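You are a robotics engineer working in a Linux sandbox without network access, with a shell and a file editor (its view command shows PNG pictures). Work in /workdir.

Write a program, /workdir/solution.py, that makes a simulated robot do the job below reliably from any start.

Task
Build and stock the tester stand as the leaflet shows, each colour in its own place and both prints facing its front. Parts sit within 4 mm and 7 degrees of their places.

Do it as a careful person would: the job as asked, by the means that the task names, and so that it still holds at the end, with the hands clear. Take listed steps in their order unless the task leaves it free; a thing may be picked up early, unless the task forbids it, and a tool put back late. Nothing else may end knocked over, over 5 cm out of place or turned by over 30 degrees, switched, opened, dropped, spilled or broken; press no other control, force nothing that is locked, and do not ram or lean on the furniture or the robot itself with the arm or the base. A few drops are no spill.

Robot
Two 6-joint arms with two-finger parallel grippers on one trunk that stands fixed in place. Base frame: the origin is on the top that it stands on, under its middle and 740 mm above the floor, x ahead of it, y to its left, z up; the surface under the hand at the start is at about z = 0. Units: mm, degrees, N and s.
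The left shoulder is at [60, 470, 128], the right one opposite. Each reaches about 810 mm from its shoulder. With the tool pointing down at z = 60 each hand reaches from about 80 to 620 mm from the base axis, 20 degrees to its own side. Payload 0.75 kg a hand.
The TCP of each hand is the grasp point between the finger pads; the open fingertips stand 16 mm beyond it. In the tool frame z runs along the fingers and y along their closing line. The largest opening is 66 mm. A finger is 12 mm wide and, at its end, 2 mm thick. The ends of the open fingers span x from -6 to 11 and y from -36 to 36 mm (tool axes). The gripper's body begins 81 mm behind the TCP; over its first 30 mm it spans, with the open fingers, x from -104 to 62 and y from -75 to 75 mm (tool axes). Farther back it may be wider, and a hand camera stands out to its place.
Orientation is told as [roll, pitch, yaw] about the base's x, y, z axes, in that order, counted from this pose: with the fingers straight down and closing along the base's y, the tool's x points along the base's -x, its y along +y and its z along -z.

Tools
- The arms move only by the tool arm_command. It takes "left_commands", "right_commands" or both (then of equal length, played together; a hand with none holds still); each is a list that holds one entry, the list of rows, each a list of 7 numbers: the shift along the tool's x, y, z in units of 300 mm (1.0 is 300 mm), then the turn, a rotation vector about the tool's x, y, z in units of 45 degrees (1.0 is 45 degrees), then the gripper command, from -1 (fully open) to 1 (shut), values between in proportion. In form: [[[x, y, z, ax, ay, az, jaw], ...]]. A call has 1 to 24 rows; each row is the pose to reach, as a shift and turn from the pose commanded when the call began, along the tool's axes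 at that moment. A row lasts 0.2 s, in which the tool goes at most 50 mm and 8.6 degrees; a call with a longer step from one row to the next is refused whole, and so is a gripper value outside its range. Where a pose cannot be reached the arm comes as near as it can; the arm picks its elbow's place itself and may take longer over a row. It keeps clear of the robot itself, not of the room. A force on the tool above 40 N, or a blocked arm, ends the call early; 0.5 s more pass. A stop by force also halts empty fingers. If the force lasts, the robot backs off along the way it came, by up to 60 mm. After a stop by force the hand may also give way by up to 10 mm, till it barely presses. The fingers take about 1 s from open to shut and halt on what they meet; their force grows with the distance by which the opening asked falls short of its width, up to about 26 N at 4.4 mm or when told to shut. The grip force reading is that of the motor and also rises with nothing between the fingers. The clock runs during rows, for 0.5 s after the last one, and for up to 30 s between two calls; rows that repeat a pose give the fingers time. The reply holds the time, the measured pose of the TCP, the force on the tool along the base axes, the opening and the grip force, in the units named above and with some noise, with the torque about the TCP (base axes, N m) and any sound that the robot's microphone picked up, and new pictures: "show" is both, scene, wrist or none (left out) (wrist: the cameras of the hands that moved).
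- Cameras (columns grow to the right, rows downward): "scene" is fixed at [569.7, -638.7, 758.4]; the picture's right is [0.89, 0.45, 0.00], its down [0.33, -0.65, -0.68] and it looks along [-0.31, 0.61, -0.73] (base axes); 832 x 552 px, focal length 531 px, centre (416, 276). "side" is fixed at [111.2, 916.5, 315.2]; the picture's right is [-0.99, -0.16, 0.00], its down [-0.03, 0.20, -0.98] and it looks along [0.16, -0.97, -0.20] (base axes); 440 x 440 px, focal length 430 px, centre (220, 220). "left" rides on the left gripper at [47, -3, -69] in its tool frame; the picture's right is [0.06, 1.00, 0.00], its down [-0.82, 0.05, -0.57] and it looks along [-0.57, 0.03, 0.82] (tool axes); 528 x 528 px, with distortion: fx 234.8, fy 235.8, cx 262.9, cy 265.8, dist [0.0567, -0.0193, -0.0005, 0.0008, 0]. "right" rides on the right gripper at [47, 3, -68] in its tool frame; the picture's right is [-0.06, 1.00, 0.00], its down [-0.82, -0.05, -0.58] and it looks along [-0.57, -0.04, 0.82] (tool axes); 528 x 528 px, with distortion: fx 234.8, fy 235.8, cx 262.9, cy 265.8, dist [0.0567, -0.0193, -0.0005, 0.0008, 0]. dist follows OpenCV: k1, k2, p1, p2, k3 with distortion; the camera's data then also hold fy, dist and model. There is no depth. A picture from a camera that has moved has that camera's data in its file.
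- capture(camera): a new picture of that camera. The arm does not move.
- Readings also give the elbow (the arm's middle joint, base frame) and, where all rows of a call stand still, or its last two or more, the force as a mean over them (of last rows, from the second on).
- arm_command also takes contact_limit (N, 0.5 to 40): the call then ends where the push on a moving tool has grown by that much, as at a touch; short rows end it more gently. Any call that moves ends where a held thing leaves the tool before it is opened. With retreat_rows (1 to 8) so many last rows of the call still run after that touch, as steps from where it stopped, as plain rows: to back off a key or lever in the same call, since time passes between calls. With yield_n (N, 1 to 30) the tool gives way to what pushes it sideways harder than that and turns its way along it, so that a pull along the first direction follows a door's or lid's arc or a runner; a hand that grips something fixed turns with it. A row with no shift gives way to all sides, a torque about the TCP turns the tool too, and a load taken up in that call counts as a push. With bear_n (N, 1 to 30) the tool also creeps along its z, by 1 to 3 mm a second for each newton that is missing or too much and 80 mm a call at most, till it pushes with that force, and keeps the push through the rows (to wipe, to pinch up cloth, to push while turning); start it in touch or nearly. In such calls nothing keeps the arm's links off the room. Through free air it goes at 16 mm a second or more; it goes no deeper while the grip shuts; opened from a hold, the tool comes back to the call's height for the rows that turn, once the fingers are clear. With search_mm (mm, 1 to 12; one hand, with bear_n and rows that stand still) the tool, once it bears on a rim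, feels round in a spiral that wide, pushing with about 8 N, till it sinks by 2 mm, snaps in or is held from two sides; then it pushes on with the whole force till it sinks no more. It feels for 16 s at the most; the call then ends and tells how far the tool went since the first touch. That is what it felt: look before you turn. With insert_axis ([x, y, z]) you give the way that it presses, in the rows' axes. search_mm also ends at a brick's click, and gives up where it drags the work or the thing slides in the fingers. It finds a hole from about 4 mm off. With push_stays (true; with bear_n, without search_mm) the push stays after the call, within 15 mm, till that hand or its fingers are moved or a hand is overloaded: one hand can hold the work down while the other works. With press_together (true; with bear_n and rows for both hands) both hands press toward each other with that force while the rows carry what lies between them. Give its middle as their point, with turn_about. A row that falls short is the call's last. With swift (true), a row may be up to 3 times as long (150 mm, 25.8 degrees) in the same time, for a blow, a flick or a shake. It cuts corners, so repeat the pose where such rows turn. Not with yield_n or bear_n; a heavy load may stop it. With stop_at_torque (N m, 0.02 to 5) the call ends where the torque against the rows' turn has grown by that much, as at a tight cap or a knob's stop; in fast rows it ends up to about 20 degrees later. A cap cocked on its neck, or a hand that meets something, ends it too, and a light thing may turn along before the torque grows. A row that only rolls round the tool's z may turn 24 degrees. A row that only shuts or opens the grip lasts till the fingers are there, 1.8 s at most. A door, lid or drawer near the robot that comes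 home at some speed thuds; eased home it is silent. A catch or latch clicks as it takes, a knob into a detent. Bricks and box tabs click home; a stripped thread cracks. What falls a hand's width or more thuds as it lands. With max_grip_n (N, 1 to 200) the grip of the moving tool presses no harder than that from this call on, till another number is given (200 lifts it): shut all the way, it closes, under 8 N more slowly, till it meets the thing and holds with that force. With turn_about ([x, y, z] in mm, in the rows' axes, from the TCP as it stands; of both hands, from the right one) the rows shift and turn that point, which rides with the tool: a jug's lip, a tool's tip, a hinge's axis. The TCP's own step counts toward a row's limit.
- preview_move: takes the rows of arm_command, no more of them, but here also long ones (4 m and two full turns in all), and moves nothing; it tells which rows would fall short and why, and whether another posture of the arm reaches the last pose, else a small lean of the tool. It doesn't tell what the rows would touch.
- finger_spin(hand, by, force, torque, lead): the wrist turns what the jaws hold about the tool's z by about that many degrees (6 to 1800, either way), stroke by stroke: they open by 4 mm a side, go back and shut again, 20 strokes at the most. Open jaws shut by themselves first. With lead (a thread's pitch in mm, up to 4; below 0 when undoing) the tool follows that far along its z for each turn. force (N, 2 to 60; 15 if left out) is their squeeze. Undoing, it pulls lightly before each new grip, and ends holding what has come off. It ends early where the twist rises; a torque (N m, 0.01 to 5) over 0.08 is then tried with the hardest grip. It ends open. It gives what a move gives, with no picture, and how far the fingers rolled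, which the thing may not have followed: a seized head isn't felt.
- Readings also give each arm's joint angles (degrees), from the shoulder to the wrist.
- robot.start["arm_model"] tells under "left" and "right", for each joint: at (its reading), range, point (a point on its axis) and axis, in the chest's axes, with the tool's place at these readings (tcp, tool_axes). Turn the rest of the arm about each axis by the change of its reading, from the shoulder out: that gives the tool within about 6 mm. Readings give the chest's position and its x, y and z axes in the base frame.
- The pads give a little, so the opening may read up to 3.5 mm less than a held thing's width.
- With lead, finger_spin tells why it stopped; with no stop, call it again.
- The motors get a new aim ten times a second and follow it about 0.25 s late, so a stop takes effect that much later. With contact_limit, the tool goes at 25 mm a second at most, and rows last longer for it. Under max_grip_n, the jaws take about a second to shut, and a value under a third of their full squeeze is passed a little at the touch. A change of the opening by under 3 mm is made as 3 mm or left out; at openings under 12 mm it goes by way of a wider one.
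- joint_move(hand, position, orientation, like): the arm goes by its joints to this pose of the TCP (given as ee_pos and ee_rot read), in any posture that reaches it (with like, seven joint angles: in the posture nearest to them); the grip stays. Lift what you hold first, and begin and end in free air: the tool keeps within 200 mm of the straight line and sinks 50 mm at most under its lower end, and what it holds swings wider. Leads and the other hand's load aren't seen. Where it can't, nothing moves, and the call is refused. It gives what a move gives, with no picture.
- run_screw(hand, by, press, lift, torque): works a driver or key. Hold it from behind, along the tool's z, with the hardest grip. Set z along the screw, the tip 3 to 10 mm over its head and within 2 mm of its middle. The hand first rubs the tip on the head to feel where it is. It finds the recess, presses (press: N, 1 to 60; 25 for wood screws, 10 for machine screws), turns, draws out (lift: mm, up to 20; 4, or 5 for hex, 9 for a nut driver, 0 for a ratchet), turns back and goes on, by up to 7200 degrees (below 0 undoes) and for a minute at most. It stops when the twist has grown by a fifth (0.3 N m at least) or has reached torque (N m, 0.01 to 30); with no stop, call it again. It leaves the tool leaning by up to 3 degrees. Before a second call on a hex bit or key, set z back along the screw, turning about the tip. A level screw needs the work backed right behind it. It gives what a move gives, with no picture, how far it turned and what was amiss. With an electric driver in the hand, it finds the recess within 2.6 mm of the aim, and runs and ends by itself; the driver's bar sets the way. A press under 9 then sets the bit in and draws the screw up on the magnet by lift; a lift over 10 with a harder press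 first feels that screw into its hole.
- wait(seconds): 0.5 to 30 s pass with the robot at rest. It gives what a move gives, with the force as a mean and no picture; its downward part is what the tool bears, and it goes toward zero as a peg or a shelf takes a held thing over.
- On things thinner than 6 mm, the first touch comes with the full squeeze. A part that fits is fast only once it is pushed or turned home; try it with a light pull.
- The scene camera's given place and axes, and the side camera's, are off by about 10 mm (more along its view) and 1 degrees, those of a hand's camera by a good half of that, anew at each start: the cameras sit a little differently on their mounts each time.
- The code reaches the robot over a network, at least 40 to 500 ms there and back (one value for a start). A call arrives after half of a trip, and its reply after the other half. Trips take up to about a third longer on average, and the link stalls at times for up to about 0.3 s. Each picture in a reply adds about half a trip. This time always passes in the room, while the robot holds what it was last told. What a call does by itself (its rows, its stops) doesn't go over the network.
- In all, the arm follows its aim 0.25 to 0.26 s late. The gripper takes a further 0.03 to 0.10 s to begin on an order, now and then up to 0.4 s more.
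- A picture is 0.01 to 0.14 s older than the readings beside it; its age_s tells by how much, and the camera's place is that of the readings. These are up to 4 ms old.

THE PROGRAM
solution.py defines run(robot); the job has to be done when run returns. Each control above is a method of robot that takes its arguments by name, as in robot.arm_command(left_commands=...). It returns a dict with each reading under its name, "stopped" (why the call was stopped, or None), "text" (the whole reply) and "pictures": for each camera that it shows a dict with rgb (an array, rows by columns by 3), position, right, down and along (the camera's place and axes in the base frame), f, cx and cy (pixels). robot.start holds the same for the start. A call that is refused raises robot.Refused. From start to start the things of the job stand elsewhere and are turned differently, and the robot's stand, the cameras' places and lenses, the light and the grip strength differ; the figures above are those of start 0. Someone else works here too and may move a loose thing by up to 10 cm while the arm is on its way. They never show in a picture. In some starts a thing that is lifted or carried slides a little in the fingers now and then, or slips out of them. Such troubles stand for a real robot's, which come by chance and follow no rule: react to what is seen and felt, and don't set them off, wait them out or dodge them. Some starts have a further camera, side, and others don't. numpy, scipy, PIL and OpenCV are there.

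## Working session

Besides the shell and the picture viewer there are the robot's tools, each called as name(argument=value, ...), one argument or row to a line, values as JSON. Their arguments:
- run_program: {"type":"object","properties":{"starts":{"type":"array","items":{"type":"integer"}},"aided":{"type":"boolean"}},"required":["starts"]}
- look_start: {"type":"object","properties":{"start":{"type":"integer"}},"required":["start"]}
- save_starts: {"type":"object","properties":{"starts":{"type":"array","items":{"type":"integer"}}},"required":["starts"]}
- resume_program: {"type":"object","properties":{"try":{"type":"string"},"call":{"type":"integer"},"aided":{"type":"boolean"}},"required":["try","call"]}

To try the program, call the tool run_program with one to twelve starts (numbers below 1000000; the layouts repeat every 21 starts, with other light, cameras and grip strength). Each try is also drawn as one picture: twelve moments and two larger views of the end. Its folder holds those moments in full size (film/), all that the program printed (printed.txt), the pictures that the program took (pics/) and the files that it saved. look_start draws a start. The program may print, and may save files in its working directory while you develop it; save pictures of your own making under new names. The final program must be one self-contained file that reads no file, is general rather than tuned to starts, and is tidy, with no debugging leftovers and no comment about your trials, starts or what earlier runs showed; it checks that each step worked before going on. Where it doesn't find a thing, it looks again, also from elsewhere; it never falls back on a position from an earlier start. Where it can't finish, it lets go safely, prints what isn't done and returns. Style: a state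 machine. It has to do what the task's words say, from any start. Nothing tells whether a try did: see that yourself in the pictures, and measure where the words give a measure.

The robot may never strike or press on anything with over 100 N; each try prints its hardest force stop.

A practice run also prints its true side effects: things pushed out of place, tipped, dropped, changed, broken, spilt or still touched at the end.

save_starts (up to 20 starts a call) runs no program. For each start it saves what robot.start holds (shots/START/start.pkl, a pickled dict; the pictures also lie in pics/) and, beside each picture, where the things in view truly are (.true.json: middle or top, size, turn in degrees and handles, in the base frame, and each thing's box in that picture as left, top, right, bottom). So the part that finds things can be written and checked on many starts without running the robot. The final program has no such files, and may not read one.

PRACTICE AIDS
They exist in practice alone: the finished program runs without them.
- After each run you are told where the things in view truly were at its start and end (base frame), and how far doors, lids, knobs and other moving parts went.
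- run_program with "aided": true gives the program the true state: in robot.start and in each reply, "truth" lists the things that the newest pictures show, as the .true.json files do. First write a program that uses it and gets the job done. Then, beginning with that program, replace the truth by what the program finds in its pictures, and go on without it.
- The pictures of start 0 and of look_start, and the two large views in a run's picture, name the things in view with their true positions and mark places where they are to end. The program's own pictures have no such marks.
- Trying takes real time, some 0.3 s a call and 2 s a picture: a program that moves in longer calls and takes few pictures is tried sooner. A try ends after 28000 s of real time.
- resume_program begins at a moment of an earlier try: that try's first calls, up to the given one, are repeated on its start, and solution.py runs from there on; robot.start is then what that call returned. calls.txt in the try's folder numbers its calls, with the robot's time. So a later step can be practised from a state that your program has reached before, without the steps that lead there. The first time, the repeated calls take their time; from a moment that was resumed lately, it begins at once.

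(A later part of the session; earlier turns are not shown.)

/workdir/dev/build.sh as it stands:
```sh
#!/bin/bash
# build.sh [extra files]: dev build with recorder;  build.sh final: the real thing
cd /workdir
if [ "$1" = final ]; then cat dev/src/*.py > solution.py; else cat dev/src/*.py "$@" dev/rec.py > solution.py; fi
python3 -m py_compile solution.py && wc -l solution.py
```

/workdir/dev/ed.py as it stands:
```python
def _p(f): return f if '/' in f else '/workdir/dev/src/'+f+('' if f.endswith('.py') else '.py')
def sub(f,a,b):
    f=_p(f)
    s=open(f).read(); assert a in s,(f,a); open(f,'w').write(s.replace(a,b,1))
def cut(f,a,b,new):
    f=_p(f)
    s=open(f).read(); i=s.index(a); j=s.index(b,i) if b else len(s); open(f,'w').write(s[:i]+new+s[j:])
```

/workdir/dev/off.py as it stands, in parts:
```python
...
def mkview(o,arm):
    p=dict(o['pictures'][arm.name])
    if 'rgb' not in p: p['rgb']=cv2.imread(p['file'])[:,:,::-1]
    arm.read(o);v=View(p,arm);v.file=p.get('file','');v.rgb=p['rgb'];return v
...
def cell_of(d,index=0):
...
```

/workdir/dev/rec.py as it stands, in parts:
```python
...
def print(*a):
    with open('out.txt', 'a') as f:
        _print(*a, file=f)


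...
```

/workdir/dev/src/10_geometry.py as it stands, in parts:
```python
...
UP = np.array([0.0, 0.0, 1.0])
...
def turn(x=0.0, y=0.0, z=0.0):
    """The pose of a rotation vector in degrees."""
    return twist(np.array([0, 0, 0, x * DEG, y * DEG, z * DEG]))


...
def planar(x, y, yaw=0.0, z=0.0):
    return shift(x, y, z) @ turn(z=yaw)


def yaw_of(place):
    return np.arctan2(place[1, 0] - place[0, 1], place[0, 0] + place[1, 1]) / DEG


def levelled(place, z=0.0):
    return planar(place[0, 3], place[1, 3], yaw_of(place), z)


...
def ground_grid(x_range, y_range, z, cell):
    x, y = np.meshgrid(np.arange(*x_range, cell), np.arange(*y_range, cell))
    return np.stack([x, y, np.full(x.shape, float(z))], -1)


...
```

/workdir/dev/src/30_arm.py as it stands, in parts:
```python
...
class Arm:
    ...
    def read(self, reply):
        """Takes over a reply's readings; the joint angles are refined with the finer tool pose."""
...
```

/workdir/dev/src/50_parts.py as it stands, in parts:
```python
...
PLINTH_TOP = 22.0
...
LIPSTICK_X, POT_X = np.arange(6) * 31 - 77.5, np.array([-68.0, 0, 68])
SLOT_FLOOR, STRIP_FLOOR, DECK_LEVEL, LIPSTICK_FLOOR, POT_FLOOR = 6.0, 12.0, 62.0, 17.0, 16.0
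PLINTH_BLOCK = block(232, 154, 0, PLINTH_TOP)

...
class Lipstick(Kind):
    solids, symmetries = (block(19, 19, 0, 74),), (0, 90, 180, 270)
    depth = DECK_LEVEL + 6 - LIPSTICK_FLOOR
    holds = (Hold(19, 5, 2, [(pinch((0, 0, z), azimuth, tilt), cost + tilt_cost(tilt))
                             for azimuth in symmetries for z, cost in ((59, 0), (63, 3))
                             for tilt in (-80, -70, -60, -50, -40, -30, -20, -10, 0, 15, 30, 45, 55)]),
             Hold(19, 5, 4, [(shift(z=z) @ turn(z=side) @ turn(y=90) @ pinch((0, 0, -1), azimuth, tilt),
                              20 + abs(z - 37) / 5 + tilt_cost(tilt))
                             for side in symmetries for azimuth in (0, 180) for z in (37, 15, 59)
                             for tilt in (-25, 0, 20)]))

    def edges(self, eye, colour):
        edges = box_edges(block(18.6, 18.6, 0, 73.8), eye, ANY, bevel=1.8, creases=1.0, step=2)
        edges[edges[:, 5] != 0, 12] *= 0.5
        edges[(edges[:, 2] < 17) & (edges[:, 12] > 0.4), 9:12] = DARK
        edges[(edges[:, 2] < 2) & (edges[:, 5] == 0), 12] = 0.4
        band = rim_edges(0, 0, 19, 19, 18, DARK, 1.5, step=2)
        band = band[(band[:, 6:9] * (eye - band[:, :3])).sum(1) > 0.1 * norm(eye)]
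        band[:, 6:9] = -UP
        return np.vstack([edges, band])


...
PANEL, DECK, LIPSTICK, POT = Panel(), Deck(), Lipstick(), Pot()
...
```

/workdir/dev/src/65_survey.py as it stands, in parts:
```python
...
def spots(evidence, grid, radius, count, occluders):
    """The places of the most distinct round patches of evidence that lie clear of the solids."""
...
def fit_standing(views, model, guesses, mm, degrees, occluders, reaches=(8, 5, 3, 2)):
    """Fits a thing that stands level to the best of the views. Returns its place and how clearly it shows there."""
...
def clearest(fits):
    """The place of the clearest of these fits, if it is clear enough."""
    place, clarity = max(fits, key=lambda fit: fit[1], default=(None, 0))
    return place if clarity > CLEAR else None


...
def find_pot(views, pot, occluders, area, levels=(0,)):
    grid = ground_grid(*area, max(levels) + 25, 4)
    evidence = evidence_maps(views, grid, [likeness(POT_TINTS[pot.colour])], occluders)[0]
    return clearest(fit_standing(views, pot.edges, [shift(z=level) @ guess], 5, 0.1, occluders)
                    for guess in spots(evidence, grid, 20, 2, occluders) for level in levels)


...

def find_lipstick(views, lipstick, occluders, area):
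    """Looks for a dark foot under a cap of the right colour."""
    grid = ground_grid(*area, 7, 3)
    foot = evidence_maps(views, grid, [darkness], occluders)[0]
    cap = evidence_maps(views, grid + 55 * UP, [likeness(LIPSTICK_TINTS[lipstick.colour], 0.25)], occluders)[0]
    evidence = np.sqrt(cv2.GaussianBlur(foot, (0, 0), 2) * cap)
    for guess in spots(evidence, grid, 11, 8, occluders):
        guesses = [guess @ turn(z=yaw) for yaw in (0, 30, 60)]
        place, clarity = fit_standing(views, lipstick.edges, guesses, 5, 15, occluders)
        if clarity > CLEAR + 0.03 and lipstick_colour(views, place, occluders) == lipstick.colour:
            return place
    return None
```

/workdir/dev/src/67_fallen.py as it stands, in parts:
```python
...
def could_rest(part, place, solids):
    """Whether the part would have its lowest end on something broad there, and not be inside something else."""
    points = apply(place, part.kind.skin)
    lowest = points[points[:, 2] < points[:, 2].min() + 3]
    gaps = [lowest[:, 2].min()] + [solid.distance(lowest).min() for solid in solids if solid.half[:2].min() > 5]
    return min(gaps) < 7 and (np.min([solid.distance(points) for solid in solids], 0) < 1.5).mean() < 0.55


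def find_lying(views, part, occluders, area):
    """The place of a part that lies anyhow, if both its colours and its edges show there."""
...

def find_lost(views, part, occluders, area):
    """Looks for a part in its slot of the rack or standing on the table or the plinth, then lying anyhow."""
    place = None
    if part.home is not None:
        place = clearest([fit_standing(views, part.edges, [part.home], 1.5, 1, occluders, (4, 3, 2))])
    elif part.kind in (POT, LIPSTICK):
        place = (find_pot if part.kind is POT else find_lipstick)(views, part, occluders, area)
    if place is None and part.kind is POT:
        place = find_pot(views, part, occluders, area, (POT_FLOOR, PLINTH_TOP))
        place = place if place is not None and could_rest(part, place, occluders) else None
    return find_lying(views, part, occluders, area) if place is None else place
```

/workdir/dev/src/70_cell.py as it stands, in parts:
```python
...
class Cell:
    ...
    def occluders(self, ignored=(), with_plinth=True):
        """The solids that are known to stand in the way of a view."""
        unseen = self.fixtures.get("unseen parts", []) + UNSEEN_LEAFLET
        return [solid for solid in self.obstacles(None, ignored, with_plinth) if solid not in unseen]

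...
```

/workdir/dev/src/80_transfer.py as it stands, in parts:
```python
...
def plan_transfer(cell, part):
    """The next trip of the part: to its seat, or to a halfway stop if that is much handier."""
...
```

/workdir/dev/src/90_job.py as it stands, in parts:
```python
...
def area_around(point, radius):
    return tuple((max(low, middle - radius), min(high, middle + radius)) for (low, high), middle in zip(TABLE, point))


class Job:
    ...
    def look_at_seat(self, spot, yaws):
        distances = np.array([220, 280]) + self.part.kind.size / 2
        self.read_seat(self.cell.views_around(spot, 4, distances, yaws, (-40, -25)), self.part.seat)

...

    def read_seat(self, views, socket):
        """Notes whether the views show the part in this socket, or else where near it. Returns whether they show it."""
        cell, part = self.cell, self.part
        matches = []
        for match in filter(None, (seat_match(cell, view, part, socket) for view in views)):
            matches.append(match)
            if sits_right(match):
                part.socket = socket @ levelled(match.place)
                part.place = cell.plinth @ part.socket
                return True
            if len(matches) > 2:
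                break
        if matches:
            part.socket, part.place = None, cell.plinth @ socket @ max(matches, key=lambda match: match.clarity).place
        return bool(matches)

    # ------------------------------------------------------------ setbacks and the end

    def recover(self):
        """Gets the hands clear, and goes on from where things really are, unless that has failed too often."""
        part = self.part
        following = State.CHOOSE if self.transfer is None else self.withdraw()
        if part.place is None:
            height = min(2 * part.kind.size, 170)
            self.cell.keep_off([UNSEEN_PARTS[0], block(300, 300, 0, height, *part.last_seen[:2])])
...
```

View /workdir/runs/037_start145/film.png

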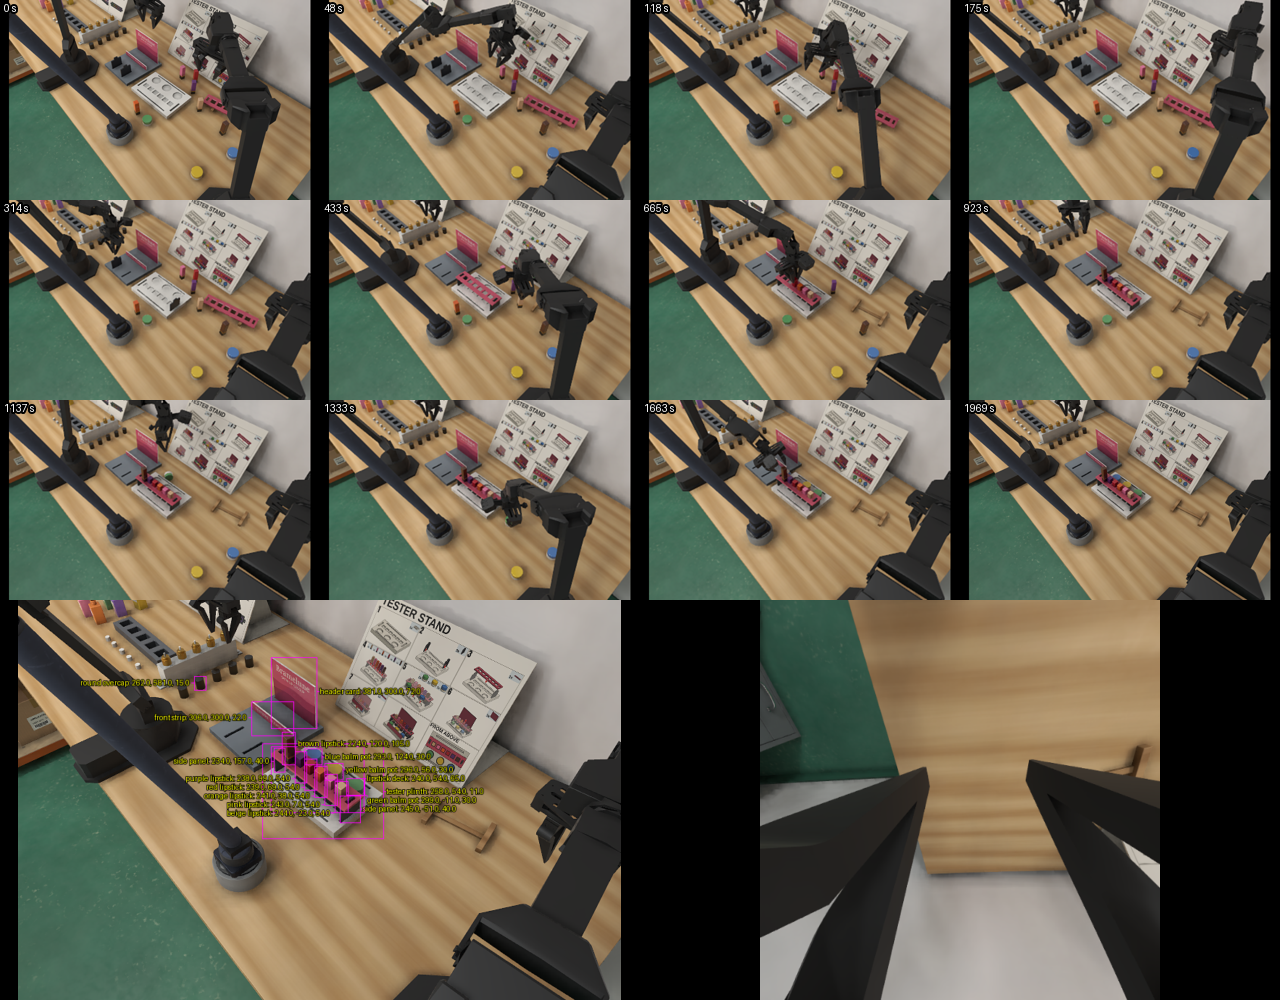

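```bash
cd /workdir && grep -l "not to be seen in its seat" runs/0{27,32,33,34}_*/out.txt; cat > /tmp/e.py <<'E'
exec(open('dev/ed.py').read())
sub('65_survey','''def find_lipstick(views, lipstick, occluders, area):''','''def find_lipstick(views, lipstick, occluders, area, level=0):''')
sub('65_survey','grid = ground_grid(*area, 7, 3)','grid = ground_grid(*area, level + 7, 3)')
sub('65_survey','spots(evidence, grid, 11, 8, occluders)','spots(evidence, grid + 5 * UP, 11, 8, occluders)')
sub('65_survey','guesses = [guess @ turn(z=yaw) for yaw in (0, 30, 60)]','guesses = [guess @ planar(0, 0, yaw, level) for yaw in (0, 30, 60)]')
cut('67_fallen','def find_lost(',None,'''def find_lost(views, part, occluders, area):
    """Looks for a part in its slot of the rack or upright on the table or the stand, then lying anyhow."""
    finds = []
    if part.home is not None:
        finds = [clearest([fit_standing(views, part.edges, [part.home], 1.5, 1, occluders, (4, 3, 2))])]
    elif part.kind is POT:
        finds = (find_pot(views, part, occluders, area, levels) for levels in ((0,), (POT_FLOOR, PLINTH_TOP)))
    elif part.kind is LIPSTICK:
        finds = (find_lipstick(views, part, occluders, area, level) for level in (0, PLINTH_TOP, DECK_TOP))
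    for place in finds:
        if place is not None and (place[2, 3] < 5 or could_rest(part, place, occluders)):
            return place
    return find_lying(views, part, occluders, area)
''')
sub('50_parts','''SLOT_FLOOR, STRIP_FLOOR, DECK_LEVEL, LIPSTICK_FLOOR, POT_FLOOR = 6.0, 12.0, 62.0, 17.0, 16.0
''','''SLOT_FLOOR, STRIP_FLOOR, LIPSTICK_FLOOR, POT_FLOOR, DECK_LEVEL, DECK_TOP = 6.0, 12.0, 17.0, 16.0, 62.0, 68.0
''')
sub('50_parts','depth = DECK_LEVEL + 6 - LIPSTICK_FLOOR','depth = DECK_TOP - LIPSTICK_FLOOR')
sub('90_job','yaws, (-40, -25)), self.part.seat)','yaws, (-40, -25)), self.part.seat, 2)')
cut('90_job','    def read_seat(','    # ------------------------------------------------------------ setbacks','''    def read_seat(self, views, socket, needed=1):
        """Notes whether so many of the views show the part in this socket, or else where near it.

        Returns whether they show it at all.
        """
        cell, part = self.cell, self.part
        matches = []
        for match in filter(None, (seat_match(cell, view, part, socket) for view in views)):
            matches.append(match)
            if sum(map(sits_right, matches)) == needed:
                part.socket = socket @ levelled(match.place)
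                part.place = cell.plinth @ part.socket
                return True
            if len(matches) > 2:
                break
        if len(matches) < needed:
            return False
        part.socket, part.place = None, cell.plinth @ socket @ max(matches, key=lambda match: match.clarity).place
        return True

''')
E
python /tmp/e.py; grep -n -A2 "^def planar" dev/src/10_geometry.py; cat > dev/t_145.py <<'E'
exec(open('/workdir/dev/off.py').read())
d='runs/037_start145'
c,log,notes=cell_of(d);arms=c.arms
idx=[i for i,o in enumerate(log) if o['tag']=='search brown lipstick' and o['pictures']]
p=c.parts[8]
for q in c.parts[:8]: q.place=c.plinth@q.seat
occ=c.occluders((p,));print((c.plinth@p.seat)[:3,3])
for k in (0,8,12,24):
    views=[mkview(log[i],a) for i in idx[k:k+4] for a in arms if a.name in log[i]['pictures']]
    r=find_lost(views,p,occ,area_around((c.plinth@p.seat)[:3,3],170));print(k,None if r is None else (r[:3,3],yaw_of(r)))
    if r is not None: p.place=r
t=plan_transfer(c,p);print(t.cost,t.arm.name,t.socket is not None)
E
python dev/t_145.py
```

```text
54:def planar(x, y, yaw=0.0, z=0.0):
55-    return shift(x, y, z) @ turn(z=yaw)
56-
[232.34 132.24  17.  ]
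0 (array([220.45, 121.65,  68.  ]), np.float64(-4.56186381304584))
8 (array([219.25, 122.03,  68.  ]), np.float64(-5.338936459025572))
12 None
24 (array([220.55, 121.93,  68.  ]), np.float64(-3.7355783279515946))
0.24117122288889176 left True
```

```bash
cd /workdir && dev/build.sh dev/spy.py && cp -r dev/src dev/src_038; for f in dev/src/*.py; do awk -v f=$(basename $f .py) 'length>120 {print substr(f,1,2)":"NR": "$0}' $f; done
```

```text
2784 solution.py
```

run_program(
  starts=[148,149,150,151,152,153,154,155,156,157,158,159],
)

```text
start 148: the program ran to its end; ended at 1105 s after 473 calls; force stops 0; side effects: none; picture: runs/038_start148/film.png
truly, at the start (base frame, mm): tester plinth middle [275.0, 40.0, 11.0], turned -13.0 degrees; side panel middle [166.0, 340.0, 38.0], turned -90.0 degrees; side panel middle [166.0, 260.0, 38.0], turned -90.0 degrees; header card middle [331.0, 300.0, 72.0], turned -90.0 degrees; front strip middle [256.0, 300.0, 22.0], turned -90.0 degrees; lipstick deck middle [361.0, -197.0, 17.0], turned -89.0 degrees; beige lipstick middle [188.0, -279.0, 37.0], turned 98.0 degrees; pink lipstick middle [278.0, -224.0, 37.0], turned -51.0 degrees; orange lipstick middle [227.0, -307.0, 37.0], turned 58.0 degrees; red lipstick middle [103.0, 58.0, 37.0], turned 70.0 degrees; purple lipstick middle [71.0, -131.0, 37.0], turned -102.0 degrees; brown lipstick middle [162.0, -88.0, 37.0], turned 88.0 degrees; green balm pot middle [454.0, -348.0, 14.0], turned 123.0 degrees; yellow balm pot middle [141.0, -186.0, 14.0], turned -1.0 degrees; blue balm pot middle [309.0, -386.0, 14.0], turned -37.0 degrees; wooden rest middle [361.0, -197.0, 7.0], turned -89.0 degrees
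truly, at the end (base frame, mm): tester plinth middle [275.0, 43.0, 11.0], turned -13.0 degrees; side panel middle [381.0, 37.0, 40.0], turned -13.0 degrees; side panel middle [178.0, 84.0, 40.0], turned 167.0 degrees; header card middle [291.0, 105.0, 74.0], turned -13.0 degrees; front strip middle [260.0, -24.0, 30.0], turned -13.0 degrees; lipstick deck middle [279.0, 61.0, 65.0], turned -14.0 degrees; beige lipstick middle [204.0, 79.0, 54.0], turned -103.0 degrees; pink lipstick middle [234.0, 72.0, 54.0], turned -14.0 degrees; orange lipstick middle [265.0, 64.0, 54.0], turned -104.0 degrees; red lipstick middle [295.0, 56.0, 54.0], turned 166.0 degrees; purple lipstick middle [325.0, 50.0, 54.0], turned 76.0 degrees; brown lipstick middle [355.0, 42.0, 54.0], turned 166.0 degrees; green balm pot middle [201.0, 22.0, 30.0], turned -175.0 degrees; yellow balm pot middle [267.0, 7.0, 30.0], turned 1.0 degrees; blue balm pot middle [333.0, -9.0, 30.0], turned 24.0 degrees; round overcap middle [268.0, 582.0, 15.0], turned -90.0 degrees
calls 474 pictures 122 cpu 147 t 1105.2

start 149: the program ran to its end; ended at 945 s after 330 calls; force stops 0; side effects: none; picture: runs/038_start149/film.png
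truly, at the start (base frame, mm): tester plinth middle [329.0, 58.0, 11.0], turned -94.0 degrees; side panel middle [266.0, 340.0, 38.0], turned -90.0 degrees; side panel middle [266.0, 260.0, 38.0], turned -90.0 degrees; header card middle [431.0, 300.0, 72.0], turned -90.0 degrees; front strip middle [356.0, 300.0, 22.0], turned -90.0 degrees; lipstick deck middle [438.0, -210.0, 17.0], turned -91.0 degrees; beige lipstick middle [442.0, 26.0, 37.0], turned -160.0 degrees; pink lipstick middle [143.0, 142.0, 37.0], turned 25.0 degrees; orange lipstick middle [215.0, 165.0, 37.0], turned 22.0 degrees; red lipstick middle [477.0, 148.0, 37.0], turned 103.0 degrees; purple lipstick middle [286.0, -135.0, 37.0], turned 88.0 degrees; brown lipstick middle [159.0, 40.0, 37.0], turned -118.0 degrees; green balm pot middle [304.0, -327.0, 14.0], turned -167.0 degrees; yellow balm pot middle [515.0, -366.0, 14.0], turned 15.0 degrees; blue balm pot middle [292.0, -396.0, 14.0], turned -65.0 degrees; wooden rest middle [438.0, -210.0, 7.0], turned -91.0 degrees
truly, at the end (base frame, mm): tester plinth middle [329.0, 58.0, 11.0], turned -94.0 degrees; side panel middle [266.0, 340.0, 38.0], turned -90.0 degrees; side panel middle [266.0, 260.0, 38.0], turned -90.0 degrees; header card middle [431.0, 300.0, 72.0], turned -90.0 degrees; front strip middle [356.0, 300.0, 22.0], turned -90.0 degrees; lipstick deck middle [438.0, -210.0, 17.0], turned -91.0 degrees; beige lipstick middle [442.0, 26.0, 37.0], turned -160.0 degrees; pink lipstick middle [143.0, 142.0, 37.0], turned 25.0 degrees; orange lipstick middle [215.0, 165.0, 37.0], turned 22.0 degrees; red lipstick middle [477.0, 148.0, 37.0], turned 103.0 degrees; purple lipstick middle [286.0, -135.0, 37.0], turned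 88.0 degrees; brown lipstick middle [159.0, 40.0, 37.0], turned -118.0 degrees; green balm pot middle [304.0, -327.0, 14.0], turned -167.0 degrees; yellow balm pot middle [515.0, -366.0, 14.0], turned 15.0 degrees; blue balm pot middle [292.0, -396.0, 14.0], turned -65.0 degrees; round overcap middle [256.0, 577.0, 15.0], turned -90.0 degrees
calls 331 pictures 155 cpu 164 t 944.7

start 150: the program ran to its end; ended at 1084 s after 497 calls; force stops 0; side effects: none; picture: runs/038_start150/film.png
truly, at the start (base frame, mm): tester plinth middle [360.0, -1.0, 11.0], turned -19.0 degrees; side panel middle [266.0, 290.0, 38.0], turned -90.0 degrees; side panel middle [266.0, 210.0, 38.0], turned -90.0 degrees; header card middle [431.0, 250.0, 72.0], turned -90.0 degrees; front strip middle [356.0, 250.0, 22.0], turned -90.0 degrees; lipstick deck middle [454.0, -267.0, 17.0], turned -85.0 degrees; beige lipstick middle [345.0, -189.0, 37.0], turned -158.0 degrees; pink lipstick middle [298.0, -274.0, 37.0], turned -11.0 degrees; orange lipstick middle [238.0, -468.0, 37.0], turned -129.0 degrees; red lipstick middle [174.0, 37.0, 37.0], turned -169.0 degrees; purple lipstick middle [294.0, -156.0, 37.0], turned 98.0 degrees; brown lipstick middle [119.0, -155.0, 37.0], turned -173.0 degrees; green balm pot middle [550.0, -425.0, 14.0], turned -110.0 degrees; yellow balm pot middle [288.0, -220.0, 14.0], turned 116.0 degrees; blue balm pot middle [241.0, -317.0, 14.0], turned -65.0 degrees; wooden rest middle [454.0, -267.0, 7.0], turned -85.0 degrees
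truly, at the end (base frame, mm): tester plinth middle [361.0, -2.0, 11.0], turned -20.0 degrees; side panel middle [270.0, 50.0, 40.0], turned -20.0 degrees; side panel middle [465.0, -22.0, 40.0], turned -20.0 degrees; header card middle [384.0, 58.0, 74.0], turned -20.0 degrees; front strip middle [339.0, -67.0, 30.0], turned -20.0 degrees; lipstick deck middle [368.0, 14.0, 65.0], turned -20.0 degrees; beige lipstick middle [295.0, 41.0, 54.0], turned -110.0 degrees; pink lipstick middle [325.0, 30.0, 54.0], turned 160.0 degrees; orange lipstick middle [354.0, 20.0, 54.0], turned -20.0 degrees; red lipstick middle [383.0, 9.0, 54.0], turned -110.0 degrees; purple lipstick middle [412.0, -2.0, 54.0], turned 161.0 degrees; brown lipstick middle [441.0, -12.0, 54.0], turned -110.0 degrees; green balm pot middle [285.0, -14.0, 30.0], turned 35.0 degrees; yellow balm pot middle [349.0, -37.0, 30.0], turned -157.0 degrees; blue balm pot middle [413.0, -61.0, 30.0], turned 50.0 degrees; round overcap middle [256.0, 527.0, 15.0], turned -90.0 degrees
calls 498 pictures 129 cpu 144 t 1084.0

start 151: the program ran to its end; ended at 1125 s after 490 calls; force stops 0; side effects: none; picture: runs/038_start151/film.png
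truly, at the start (base frame, mm): tester plinth middle [161.0, 20.0, 11.0], turned 82.0 degrees; side panel middle [216.0, 340.0, 38.0], turned -90.0 degrees; side panel middle [216.0, 260.0, 38.0], turned -90.0 degrees; header card middle [381.0, 300.0, 72.0], turned -90.0 degrees; front strip middle [306.0, 300.0, 22.0], turned -90.0 degrees; lipstick deck middle [375.0, -210.0, 17.0], turned -88.0 degrees; beige lipstick middle [488.0, -399.0, 37.0], turned 58.0 degrees; pink lipstick middle [160.0, -195.0, 37.0], turned -90.0 degrees; orange lipstick middle [299.0, 32.0, 37.0], turned 29.0 degrees; red lipstick middle [178.0, -241.0, 37.0], turned -101.0 degrees; purple lipstick middle [159.0, -337.0, 37.0], turned 145.0 degrees; brown lipstick middle [300.0, -149.0, 37.0], turned 28.0 degrees; green balm pot middle [58.0, -190.0, 14.0], turned 25.0 degrees; yellow balm pot middle [317.0, -405.0, 14.0], turned -136.0 degrees; blue balm pot middle [280.0, -258.0, 14.0], turned 106.0 degrees; wooden rest middle [375.0, -210.0, 7.0], turned -88.0 degrees
truly, at the end (base frame, mm): tester plinth middle [161.0, 21.0, 11.0], turned 82.0 degrees; side panel middle [157.0, 126.0, 40.0], turned -98.0 degrees; side panel middle [129.0, -80.0, 40.0], turned 82.0 degrees; header card middle [97.0, 29.0, 74.0], turned 82.0 degrees; front strip middle [228.0, 11.0, 30.0], turned 82.0 degrees; lipstick deck middle [143.0, 24.0, 65.0], turned 83.0 degrees; beige lipstick middle [133.0, -54.0, 54.0], turned 173.0 degrees; pink lipstick middle [137.0, -22.0, 54.0], turned -98.0 degrees; orange lipstick middle [142.0, 8.0, 54.0], turned 82.0 degrees; red lipstick middle [145.0, 39.0, 54.0], turned -8.0 degrees; purple lipstick middle [149.0, 70.0, 54.0], turned -98.0 degrees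; brown lipstick middle [154.0, 100.0, 54.0], turned 82.0 degrees; green balm pot middle [189.0, -51.0, 30.0], turned -147.0 degrees; yellow balm pot middle [199.0, 16.0, 30.0], turned -71.0 degrees; blue balm pot middle [208.0, 84.0, 30.0], turned 112.0 degrees; round overcap middle [262.0, 581.0, 15.0], turned -90.0 degrees
calls 491 pictures 122 cpu 168 t 1125.0

start 152: the program ran to its end; ended at 1250 s after 497 calls; force stops 0; side effects: none; picture: runs/038_start152/film.png
truly, at the start (base frame, mm): tester plinth middle [311.0, -60.0, 11.0], turned -90.0 degrees; side panel middle [266.0, 240.0, 38.0], turned -90.0 degrees; side panel middle [266.0, 160.0, 38.0], turned -90.0 degrees; header card middle [431.0, 200.0, 72.0], turned -90.0 degrees; front strip middle [356.0, 200.0, 22.0], turned -90.0 degrees; lipstick deck middle [375.0, -333.0, 17.0], turned -95.0 degrees; beige lipstick middle [214.0, -206.0, 37.0], turned -44.0 degrees; pink lipstick middle [114.0, -195.0, 37.0], turned -171.0 degrees; orange lipstick middle [443.0, -135.0, 37.0], turned 106.0 degrees; red lipstick middle [262.0, -207.0, 37.0], turned -162.0 degrees; purple lipstick middle [430.0, -88.0, 37.0], turned 154.0 degrees; brown lipstick middle [533.0, -419.0, 37.0], turned -178.0 degrees; green balm pot middle [364.0, -527.0, 14.0], turned 20.0 degrees; yellow balm pot middle [214.0, -411.0, 14.0], turned -77.0 degrees; blue balm pot middle [283.0, -280.0, 14.0], turned -173.0 degrees; wooden rest middle [375.0, -333.0, 7.0], turned -95.0 degrees
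truly, at the end (base frame, mm): tester plinth middle [311.0, -59.0, 11.0], turned -90.0 degrees; side panel middle [329.0, 45.0, 40.0], turned -90.0 degrees; side panel middle [328.0, -163.0, 40.0], turned 90.0 degrees; header card middle [375.0, -60.0, 74.0], turned -90.0 degrees; front strip middle [243.0, -59.0, 30.0], turned -90.0 degrees; lipstick deck middle [328.0, -59.0, 65.0], turned 90.0 degrees; beige lipstick middle [329.0, 19.0, 54.0], turned 0.0 degrees; pink lipstick middle [329.0, -13.0, 54.0], turned 180.0 degrees; orange lipstick middle [328.0, -44.0, 54.0], turned 180.0 degrees; red lipstick middle [329.0, -74.0, 54.0], turned -90.0 degrees; purple lipstick middle [329.0, -105.0, 54.0], turned -90.0 degrees; brown lipstick middle [328.0, -136.0, 54.0], turned 180.0 degrees; green balm pot middle [274.0, 9.0, 30.0], turned -56.0 degrees; yellow balm pot middle [273.0, -58.0, 30.0], turned 87.0 degrees; blue balm pot middle [273.0, -127.0, 30.0], turned 14.0 degrees; gold pump middle [265.0, 560.0, 51.0], turned -90.0 degrees
calls 498 pictures 136 cpu 169 t 1249.8

start 153: the program ran to its end; ended at 1213 s after 503 calls; force stops 0; side effects: none; picture: runs/038_start153/film.png
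truly, at the start (base frame, mm): tester plinth middle [308.0, -66.0, 11.0], turned -86.0 degrees; side panel middle [266.0, 240.0, 38.0], turned -90.0 degrees; side panel middle [266.0, 160.0, 38.0], turned -90.0 degrees; header card middle [431.0, 200.0, 72.0], turned -90.0 degrees; front strip middle [356.0, 200.0, 22.0], turned -90.0 degrees; lipstick deck middle [450.0, -330.0, 17.0], turned -86.0 degrees; beige lipstick middle [452.0, 7.0, 37.0], turned 70.0 degrees; pink lipstick middle [261.0, -401.0, 37.0], turned -177.0 degrees; orange lipstick middle [201.0, -409.0, 37.0], turned -147.0 degrees; red lipstick middle [373.0, -216.0, 37.0], turned 22.0 degrees; purple lipstick middle [100.0, -216.0, 37.0], turned -4.0 degrees; brown lipstick middle [150.0, -21.0, 37.0], turned 15.0 degrees; green balm pot middle [470.0, -75.0, 14.0], turned 171.0 degrees; yellow balm pot middle [173.0, -181.0, 14.0], turned 28.0 degrees; blue balm pot middle [258.0, -260.0, 14.0], turned 130.0 degrees; wooden rest middle [450.0, -330.0, 7.0], turned -86.0 degrees
truly, at the end (base frame, mm): tester plinth middle [308.0, -66.0, 11.0], turned -86.0 degrees; side panel middle [320.0, 39.0, 40.0], turned -86.0 degrees; side panel middle [333.0, -169.0, 40.0], turned 94.0 degrees; header card middle [372.0, -63.0, 74.0], turned -86.0 degrees; front strip middle [241.0, -71.0, 30.0], turned -86.0 degrees; lipstick deck middle [327.0, -65.0, 65.0], turned 94.0 degrees; beige lipstick middle [322.0, 13.0, 54.0], turned 94.0 degrees; pink lipstick middle [324.0, -18.0, 54.0], turned 3.0 degrees; orange lipstick middle [326.0, -49.0, 54.0], turned 4.0 degrees; red lipstick middle [328.0, -80.0, 54.0], turned 94.0 degrees; purple lipstick middle [330.0, -111.0, 54.0], turned -87.0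 degrees; brown lipstick middle [332.0, -142.0, 54.0], turned -177.0 degrees; green balm pot middle [267.0, -1.0, 30.0], turned 100.0 degrees; yellow balm pot middle [271.0, -68.0, 30.0], turned 137.0 degrees; blue balm pot middle [275.0, -136.0, 30.0], turned -30.0 degrees; gold pump middle [265.0, 560.0, 51.0], turned -90.0 degrees
calls 504 pictures 130 cpu 161 t 1213.3

start 154: the program ran to its end; ended at 1209 s after 510 calls; force stops 0; side effects: none; picture: runs/038_start154/film.png
truly, at the start (base frame, mm): tester plinth middle [237.0, 27.0, 11.0], turned 119.0 degrees; side panel middle [266.0, 340.0, 38.0], turned -90.0 degrees; side panel middle [266.0, 260.0, 38.0], turned -90.0 degrees; header card middle [431.0, 300.0, 72.0], turned -90.0 degrees; front strip middle [356.0, 300.0, 22.0], turned -90.0 degrees; lipstick deck middle [451.0, -195.0, 17.0], turned -90.0 degrees; beige lipstick middle [317.0, -391.0, 37.0], turned 50.0 degrees; pink lipstick middle [198.0, -280.0, 37.0], turned -10.0 degrees; orange lipstick middle [222.0, -170.0, 37.0], turned 59.0 degrees; red lipstick middle [395.0, -78.0, 37.0], turned 105.0 degrees; purple lipstick middle [194.0, -228.0, 37.0], turned 94.0 degrees; brown lipstick middle [281.0, -282.0, 37.0], turned 97.0 degrees; green balm pot middle [295.0, -225.0, 14.0], turned -38.0 degrees; yellow balm pot middle [109.0, -246.0, 14.0], turned -104.0 degrees; blue balm pot middle [524.0, -304.0, 14.0], turned 12.0 degrees; leaflet middle [606.0, -37.0, 133.0], turned -91.0 degrees
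truly, at the end (base frame, mm): tester plinth middle [238.0, 30.0, 11.0], turned 119.0 degrees; side panel middle [172.0, 113.0, 40.0], turned 119.0 degrees; side panel middle [273.0, -69.0, 40.0], turned -61.0 degrees; header card middle [182.0, -1.0, 74.0], turned 119.0 degrees; front strip middle [297.0, 63.0, 30.0], turned 119.0 degrees; lipstick deck middle [223.0, 23.0, 65.0], turned -61.0 degrees; beige lipstick middle [260.0, -46.0, 54.0], turned 119.0 degrees; pink lipstick middle [244.0, -18.0, 54.0], turned -61.0 degrees; orange lipstick middle [230.0, 9.0, 54.0], turned 29.0 degrees; red lipstick middle [215.0, 37.0, 54.0], turned 29.0 degrees; purple lipstick middle [200.0, 63.0, 54.0], turned 29.0 degrees; brown lipstick middle [185.0, 90.0, 54.0], turned -151.0 degrees; green balm pot middle [303.0, -10.0, 30.0], turned 23.0 degrees; yellow balm pot middle [271.0, 49.0, 30.0], turned -56.0 degrees; blue balm pot middle [238.0, 109.0, 30.0], turned 44.0 degrees; round overcap middle [256.0, 577.0, 15.0], turned -90.0 degrees
calls 511 pictures 125 cpu 162 t 1209.1

start 155: the program ran to its end; ended at 1045 s after 464 calls; force stops 0; side effects: none; picture: runs/038_start155/film.png
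truly, at the start (base frame, mm): tester plinth middle [360.0, -19.0, 11.0], turned -13.0 degrees; side panel middle [266.0, 240.0, 38.0], turned -90.0 degrees; side panel middle [266.0, 160.0, 38.0], turned -90.0 degrees; header card middle [431.0, 200.0, 72.0], turned -90.0 degrees; front strip middle [356.0, 200.0, 22.0], turned -90.0 degrees; lipstick deck middle [451.0, -295.0, 17.0], turned -90.0 degrees; beige lipstick middle [288.0, -309.0, 37.0], turned 93.0 degrees; pink lipstick middle [154.0, -132.0, 37.0], turned 80.0 degrees; orange lipstick middle [533.0, -313.0, 37.0], turned 81.0 degrees; red lipstick middle [141.0, -259.0, 37.0], turned 66.0 degrees; purple lipstick middle [329.0, -379.0, 37.0], turned 140.0 degrees; brown lipstick middle [283.0, -150.0, 37.0], turned 56.0 degrees; green balm pot middle [459.0, -485.0, 14.0], turned -5.0 degrees; yellow balm pot middle [180.0, -360.0, 14.0], turned 3.0 degrees; blue balm pot middle [344.0, -218.0, 14.0], turned 144.0 degrees; wooden rest middle [451.0, -295.0, 7.0], turned -90.0 degrees
truly, at the end (base frame, mm): tester plinth middle [360.0, -19.0, 11.0], turned -13.0 degrees; side panel middle [263.0, 22.0, 40.0], turned -13.0 degrees; side panel middle [466.0, -24.0, 40.0], turned -13.0 degrees; header card middle [375.0, 44.0, 74.0], turned -13.0 degrees; front strip middle [346.0, -85.0, 30.0], turned -13.0 degrees; lipstick deck middle [365.0, 0.0, 65.0], turned -13.0 degrees; beige lipstick middle [290.0, 17.0, 54.0], turned -13.0 degrees; pink lipstick middle [320.0, 10.0, 54.0], turned -103.0 degrees; orange lipstick middle [349.0, 3.0, 54.0], turned 77.0 degrees; red lipstick middle [381.0, -4.0, 54.0], turned -13.0 degrees; purple lipstick middle [411.0, -11.0, 54.0], turned -13.0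 degrees; brown lipstick middle [441.0, -18.0, 54.0], turned 77.0 degrees; green balm pot middle [286.0, -40.0, 30.0], turned 73.0 degrees; yellow balm pot middle [353.0, -55.0, 30.0], turned -113.0 degrees; blue balm pot middle [419.0, -70.0, 30.0], turned 72.0 degrees; gold pump middle [265.0, 560.0, 51.0], turned -90.0 degrees
calls 465 pictures 122 cpu 149 t 1045.2

start 156: the program ran to its end; ended at 1157 s after 508 calls; force stops 0; side effects: none; picture: runs/038_start156/film.png
truly, at the start (base frame, mm): tester plinth middle [221.0, 67.0, 11.0], turned 16.0 degrees; side panel middle [166.0, 340.0, 38.0], turned -90.0 degrees; side panel middle [166.0, 260.0, 38.0], turned -90.0 degrees; header card middle [331.0, 300.0, 72.0], turned -90.0 degrees; front strip middle [256.0, 300.0, 22.0], turned -90.0 degrees; lipstick deck middle [365.0, -192.0, 17.0], turned -85.0 degrees; beige lipstick middle [205.0, -274.0, 37.0], turned -5.0 degrees; pink lipstick middle [0.0, -270.0, 37.0], turned 155.0 degrees; orange lipstick middle [384.0, -344.0, 37.0], turned -16.0 degrees; red lipstick middle [394.0, 49.0, 37.0], turned -32.0 degrees; purple lipstick middle [263.0, -298.0, 37.0], turned -108.0 degrees; brown lipstick middle [64.0, -101.0, 37.0], turned 166.0 degrees; green balm pot middle [202.0, -412.0, 14.0], turned 109.0 degrees; yellow balm pot middle [132.0, -163.0, 14.0], turned -40.0 degrees; blue balm pot middle [36.0, -196.0, 14.0], turned -80.0 degrees; wooden rest middle [365.0, -192.0, 7.0], turned -85.0 degrees
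truly, at the end (base frame, mm): tester plinth middle [221.0, 67.0, 11.0], turned 16.0 degrees; side panel middle [317.0, 112.0, 40.0], turned 16.0 degrees; side panel middle [116.0, 56.0, 40.0], turned 16.0 degrees; header card middle [205.0, 126.0, 74.0], turned 16.0 degrees; front strip middle [240.0, 1.0, 30.0], turned 16.0 degrees; lipstick deck middle [217.0, 84.0, 65.0], turned -164.0 degrees; beige lipstick middle [141.0, 63.0, 54.0], turned -164.0 degrees; pink lipstick middle [172.0, 72.0, 54.0], turned -74.0 degrees; orange lipstick middle [202.0, 81.0, 54.0], turned -164.0 degrees; red lipstick middle [231.0, 88.0, 54.0], turned -74.0 degrees; purple lipstick middle [262.0, 97.0, 54.0], turned 106.0 degrees; brown lipstick middle [291.0, 106.0, 54.0], turned 17.0 degrees; green balm pot middle [167.0, 12.0, 30.0], turned -174.0 degrees; yellow balm pot middle [232.0, 30.0, 30.0], turned 36.0 degrees; blue balm pot middle [298.0, 49.0, 30.0], turned -79.0 degrees; round overcap middle [268.0, 582.0, 15.0], turned -90.0 degrees
calls 509 pictures 121 cpu 162 t 1156.7

start 157: the program ran to its end; ended at 1137 s after 468 calls; force stops 0; side effects: none; picture: runs/038_start157/film.png
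truly, at the start (base frame, mm): tester plinth middle [320.0, 59.0, 11.0], turned -91.0 degrees; side panel middle [266.0, 340.0, 38.0], turned -90.0 degrees; side panel middle [266.0, 260.0, 38.0], turned -90.0 degrees; header card middle [431.0, 300.0, 72.0], turned -90.0 degrees; front strip middle [356.0, 300.0, 22.0], turned -90.0 degrees; lipstick deck middle [451.0, -193.0, 17.0], turned -80.0 degrees; beige lipstick middle [319.0, -158.0, 37.0], turned -42.0 degrees; pink lipstick middle [149.0, -163.0, 37.0], turned -39.0 degrees; orange lipstick middle [439.0, -34.0, 37.0], turned -50.0 degrees; red lipstick middle [230.0, -158.0, 37.0], turned 22.0 degrees; purple lipstick middle [156.0, -218.0, 37.0], turned -13.0 degrees; brown lipstick middle [314.0, -100.0, 37.0], turned 74.0 degrees; green balm pot middle [350.0, -235.0, 14.0], turned 16.0 degrees; yellow balm pot middle [269.0, -297.0, 14.0], turned 131.0 degrees; blue balm pot middle [486.0, -375.0, 14.0], turned 146.0 degrees; wooden rest middle [451.0, -193.0, 7.0], turned -80.0 degrees
truly, at the end (base frame, mm): tester plinth middle [321.0, 60.0, 11.0], turned -91.0 degrees; side panel middle [339.0, 164.0, 40.0], turned -91.0 degrees; side panel middle [338.0, -44.0, 40.0], turned 90.0 degrees; header card middle [385.0, 60.0, 74.0], turned -91.0 degrees; front strip middle [253.0, 60.0, 30.0], turned -91.0 degrees; lipstick deck middle [339.0, 60.0, 65.0], turned -91.0 degrees; beige lipstick middle [339.0, 138.0, 54.0], turned -91.0 degrees; pink lipstick middle [339.0, 107.0, 54.0], turned -91.0 degrees; orange lipstick middle [339.0, 75.0, 54.0], turned -91.0 degrees; red lipstick middle [338.0, 45.0, 54.0], turned -91.0 degrees; purple lipstick middle [339.0, 14.0, 54.0], turned -1.0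 degrees; brown lipstick middle [339.0, -16.0, 54.0], turned 179.0 degrees; green balm pot middle [284.0, 129.0, 30.0], turned -135.0 degrees; yellow balm pot middle [283.0, 61.0, 30.0], turned 71.0 degrees; blue balm pot middle [282.0, -7.0, 30.0], turned -126.0 degrees; round overcap middle [256.0, 577.0, 15.0], turned -90.0 degrees
calls 469 pictures 122 cpu 158 t 1136.4

start 158: the program ran to its end; ended at 1918 s after 768 calls; force stops 0; side effects: none; picture: runs/038_start158/film.png
truly, at the start (base frame, mm): tester plinth middle [271.0, 98.0, 11.0], turned -4.0 degrees; side panel middle [166.0, 340.0, 38.0], turned -90.0 degrees; side panel middle [166.0, 260.0, 38.0], turned -90.0 degrees; header card middle [331.0, 300.0, 72.0], turned -90.0 degrees; front strip middle [256.0, 300.0, 22.0], turned -90.0 degrees; lipstick deck middle [357.0, -201.0, 17.0], turned -88.0 degrees; beige lipstick middle [63.0, -103.0, 37.0], turned 139.0 degrees; pink lipstick middle [201.0, -348.0, 37.0], turned 129.0 degrees; orange lipstick middle [309.0, -42.0, 37.0], turned 156.0 degrees; red lipstick middle [224.0, -15.0, 37.0], turned 20.0 degrees; purple lipstick middle [251.0, -344.0, 37.0], turned -175.0 degrees; brown lipstick middle [163.0, -236.0, 37.0], turned -75.0 degrees; green balm pot middle [176.0, -182.0, 14.0], turned -96.0 degrees; yellow balm pot middle [-21.0, -240.0, 14.0], turned 53.0 degrees; blue balm pot middle [148.0, -301.0, 14.0], turned -80.0 degrees; wooden rest middle [357.0, -201.0, 7.0], turned -88.0 degrees
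truly, at the end (base frame, mm): tester plinth middle [273.0, 97.0, 11.0], turned -5.0 degrees; side panel middle [171.0, 123.0, 40.0], turned -5.0 degrees; side panel middle [378.0, 106.0, 40.0], turned -5.0 degrees; header card middle [279.0, 158.0, 74.0], turned -5.0 degrees; front strip middle [283.0, 303.0, 18.0], turned -99.0 degrees; lipstick deck middle [275.0, 114.0, 65.0], turned 175.0 degrees; beige lipstick middle [198.0, 121.0, 54.0], turned 175.0 degrees; pink lipstick middle [229.0, 119.0, 54.0], turned 175.0 degrees; orange lipstick middle [260.0, 116.0, 54.0], turned 85.0 degrees; red lipstick middle [291.0, 113.0, 54.0], turned -5.0 degrees; purple lipstick middle [322.0, 110.0, 54.0], turned -5.0 degrees; brown lipstick middle [353.0, 107.0, 54.0], turned -5.0 degrees; green balm pot middle [203.0, 65.0, 30.0], turned 5.0 degrees; yellow balm pot middle [270.0, 60.0, 30.0], turned 33.0 degrees; blue balm pot middle [339.0, 54.0, 30.0], turned 77.0 degrees; round overcap middle [268.0, 582.0, 15.0], turned -90.0 degrees
calls 769 pictures 233 cpu 251 t 1918.0

start 159: the program ran to its end; ended at 1300 s after 497 calls; force stops 0; side effects: none; picture: runs/038_start159/film.png
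truly, at the start (base frame, mm): tester plinth middle [257.0, 34.0, 11.0], turned 14.0 degrees; side panel middle [266.0, 340.0, 38.0], turned -90.0 degrees; side panel middle [266.0, 260.0, 38.0], turned -90.0 degrees; header card middle [431.0, 300.0, 72.0], turned -90.0 degrees; front strip middle [356.0, 300.0, 22.0], turned -90.0 degrees; lipstick deck middle [466.0, -207.0, 17.0], turned -90.0 degrees; beige lipstick middle [510.0, -375.0, 37.0], turned 20.0 degrees; pink lipstick middle [366.0, -156.0, 37.0], turned -55.0 degrees; orange lipstick middle [249.0, -198.0, 37.0], turned 44.0 degrees; red lipstick middle [336.0, 190.0, 37.0], turned 150.0 degrees; purple lipstick middle [293.0, -231.0, 37.0], turned 50.0 degrees; brown lipstick middle [139.0, -116.0, 37.0], turned 44.0 degrees; green balm pot middle [473.0, 15.0, 14.0], turned 57.0 degrees; yellow balm pot middle [108.0, -240.0, 14.0], turned -72.0 degrees; blue balm pot middle [308.0, -378.0, 14.0], turned 137.0 degrees; wooden rest middle [466.0, -207.0, 7.0], turned -90.0 degrees
truly, at the end (base frame, mm): tester plinth middle [258.0, 35.0, 11.0], turned 14.0 degrees; side panel middle [153.0, 27.0, 40.0], turned 14.0 degrees; side panel middle [355.0, 78.0, 40.0], turned 14.0 degrees; header card middle [243.0, 96.0, 74.0], turned 14.0 degrees; front strip middle [275.0, -31.0, 30.0], turned 14.0 degrees; lipstick deck middle [254.0, 53.0, 65.0], turned 14.0 degrees; beige lipstick middle [179.0, 35.0, 54.0], turned 104.0 degrees; pink lipstick middle [210.0, 42.0, 54.0], turned 14.0 degrees; orange lipstick middle [239.0, 49.0, 54.0], turned 14.0 degrees; red lipstick middle [270.0, 56.0, 54.0], turned 104.0 degrees; purple lipstick middle [300.0, 65.0, 54.0], turned 14.0 degrees; brown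 lipstick middle [330.0, 71.0, 54.0], turned 104.0 degrees; green balm pot middle [202.0, -18.0, 30.0], turned 101.0 degrees; yellow balm pot middle [268.0, -1.0, 30.0], turned 64.0 degrees; blue balm pot middle [334.0, 15.0, 30.0], turned -44.0 degrees; round overcap middle [256.0, 577.0, 15.0], turned -90.0 degrees
calls 498 pictures 129 cpu 145 t 1300.1
```

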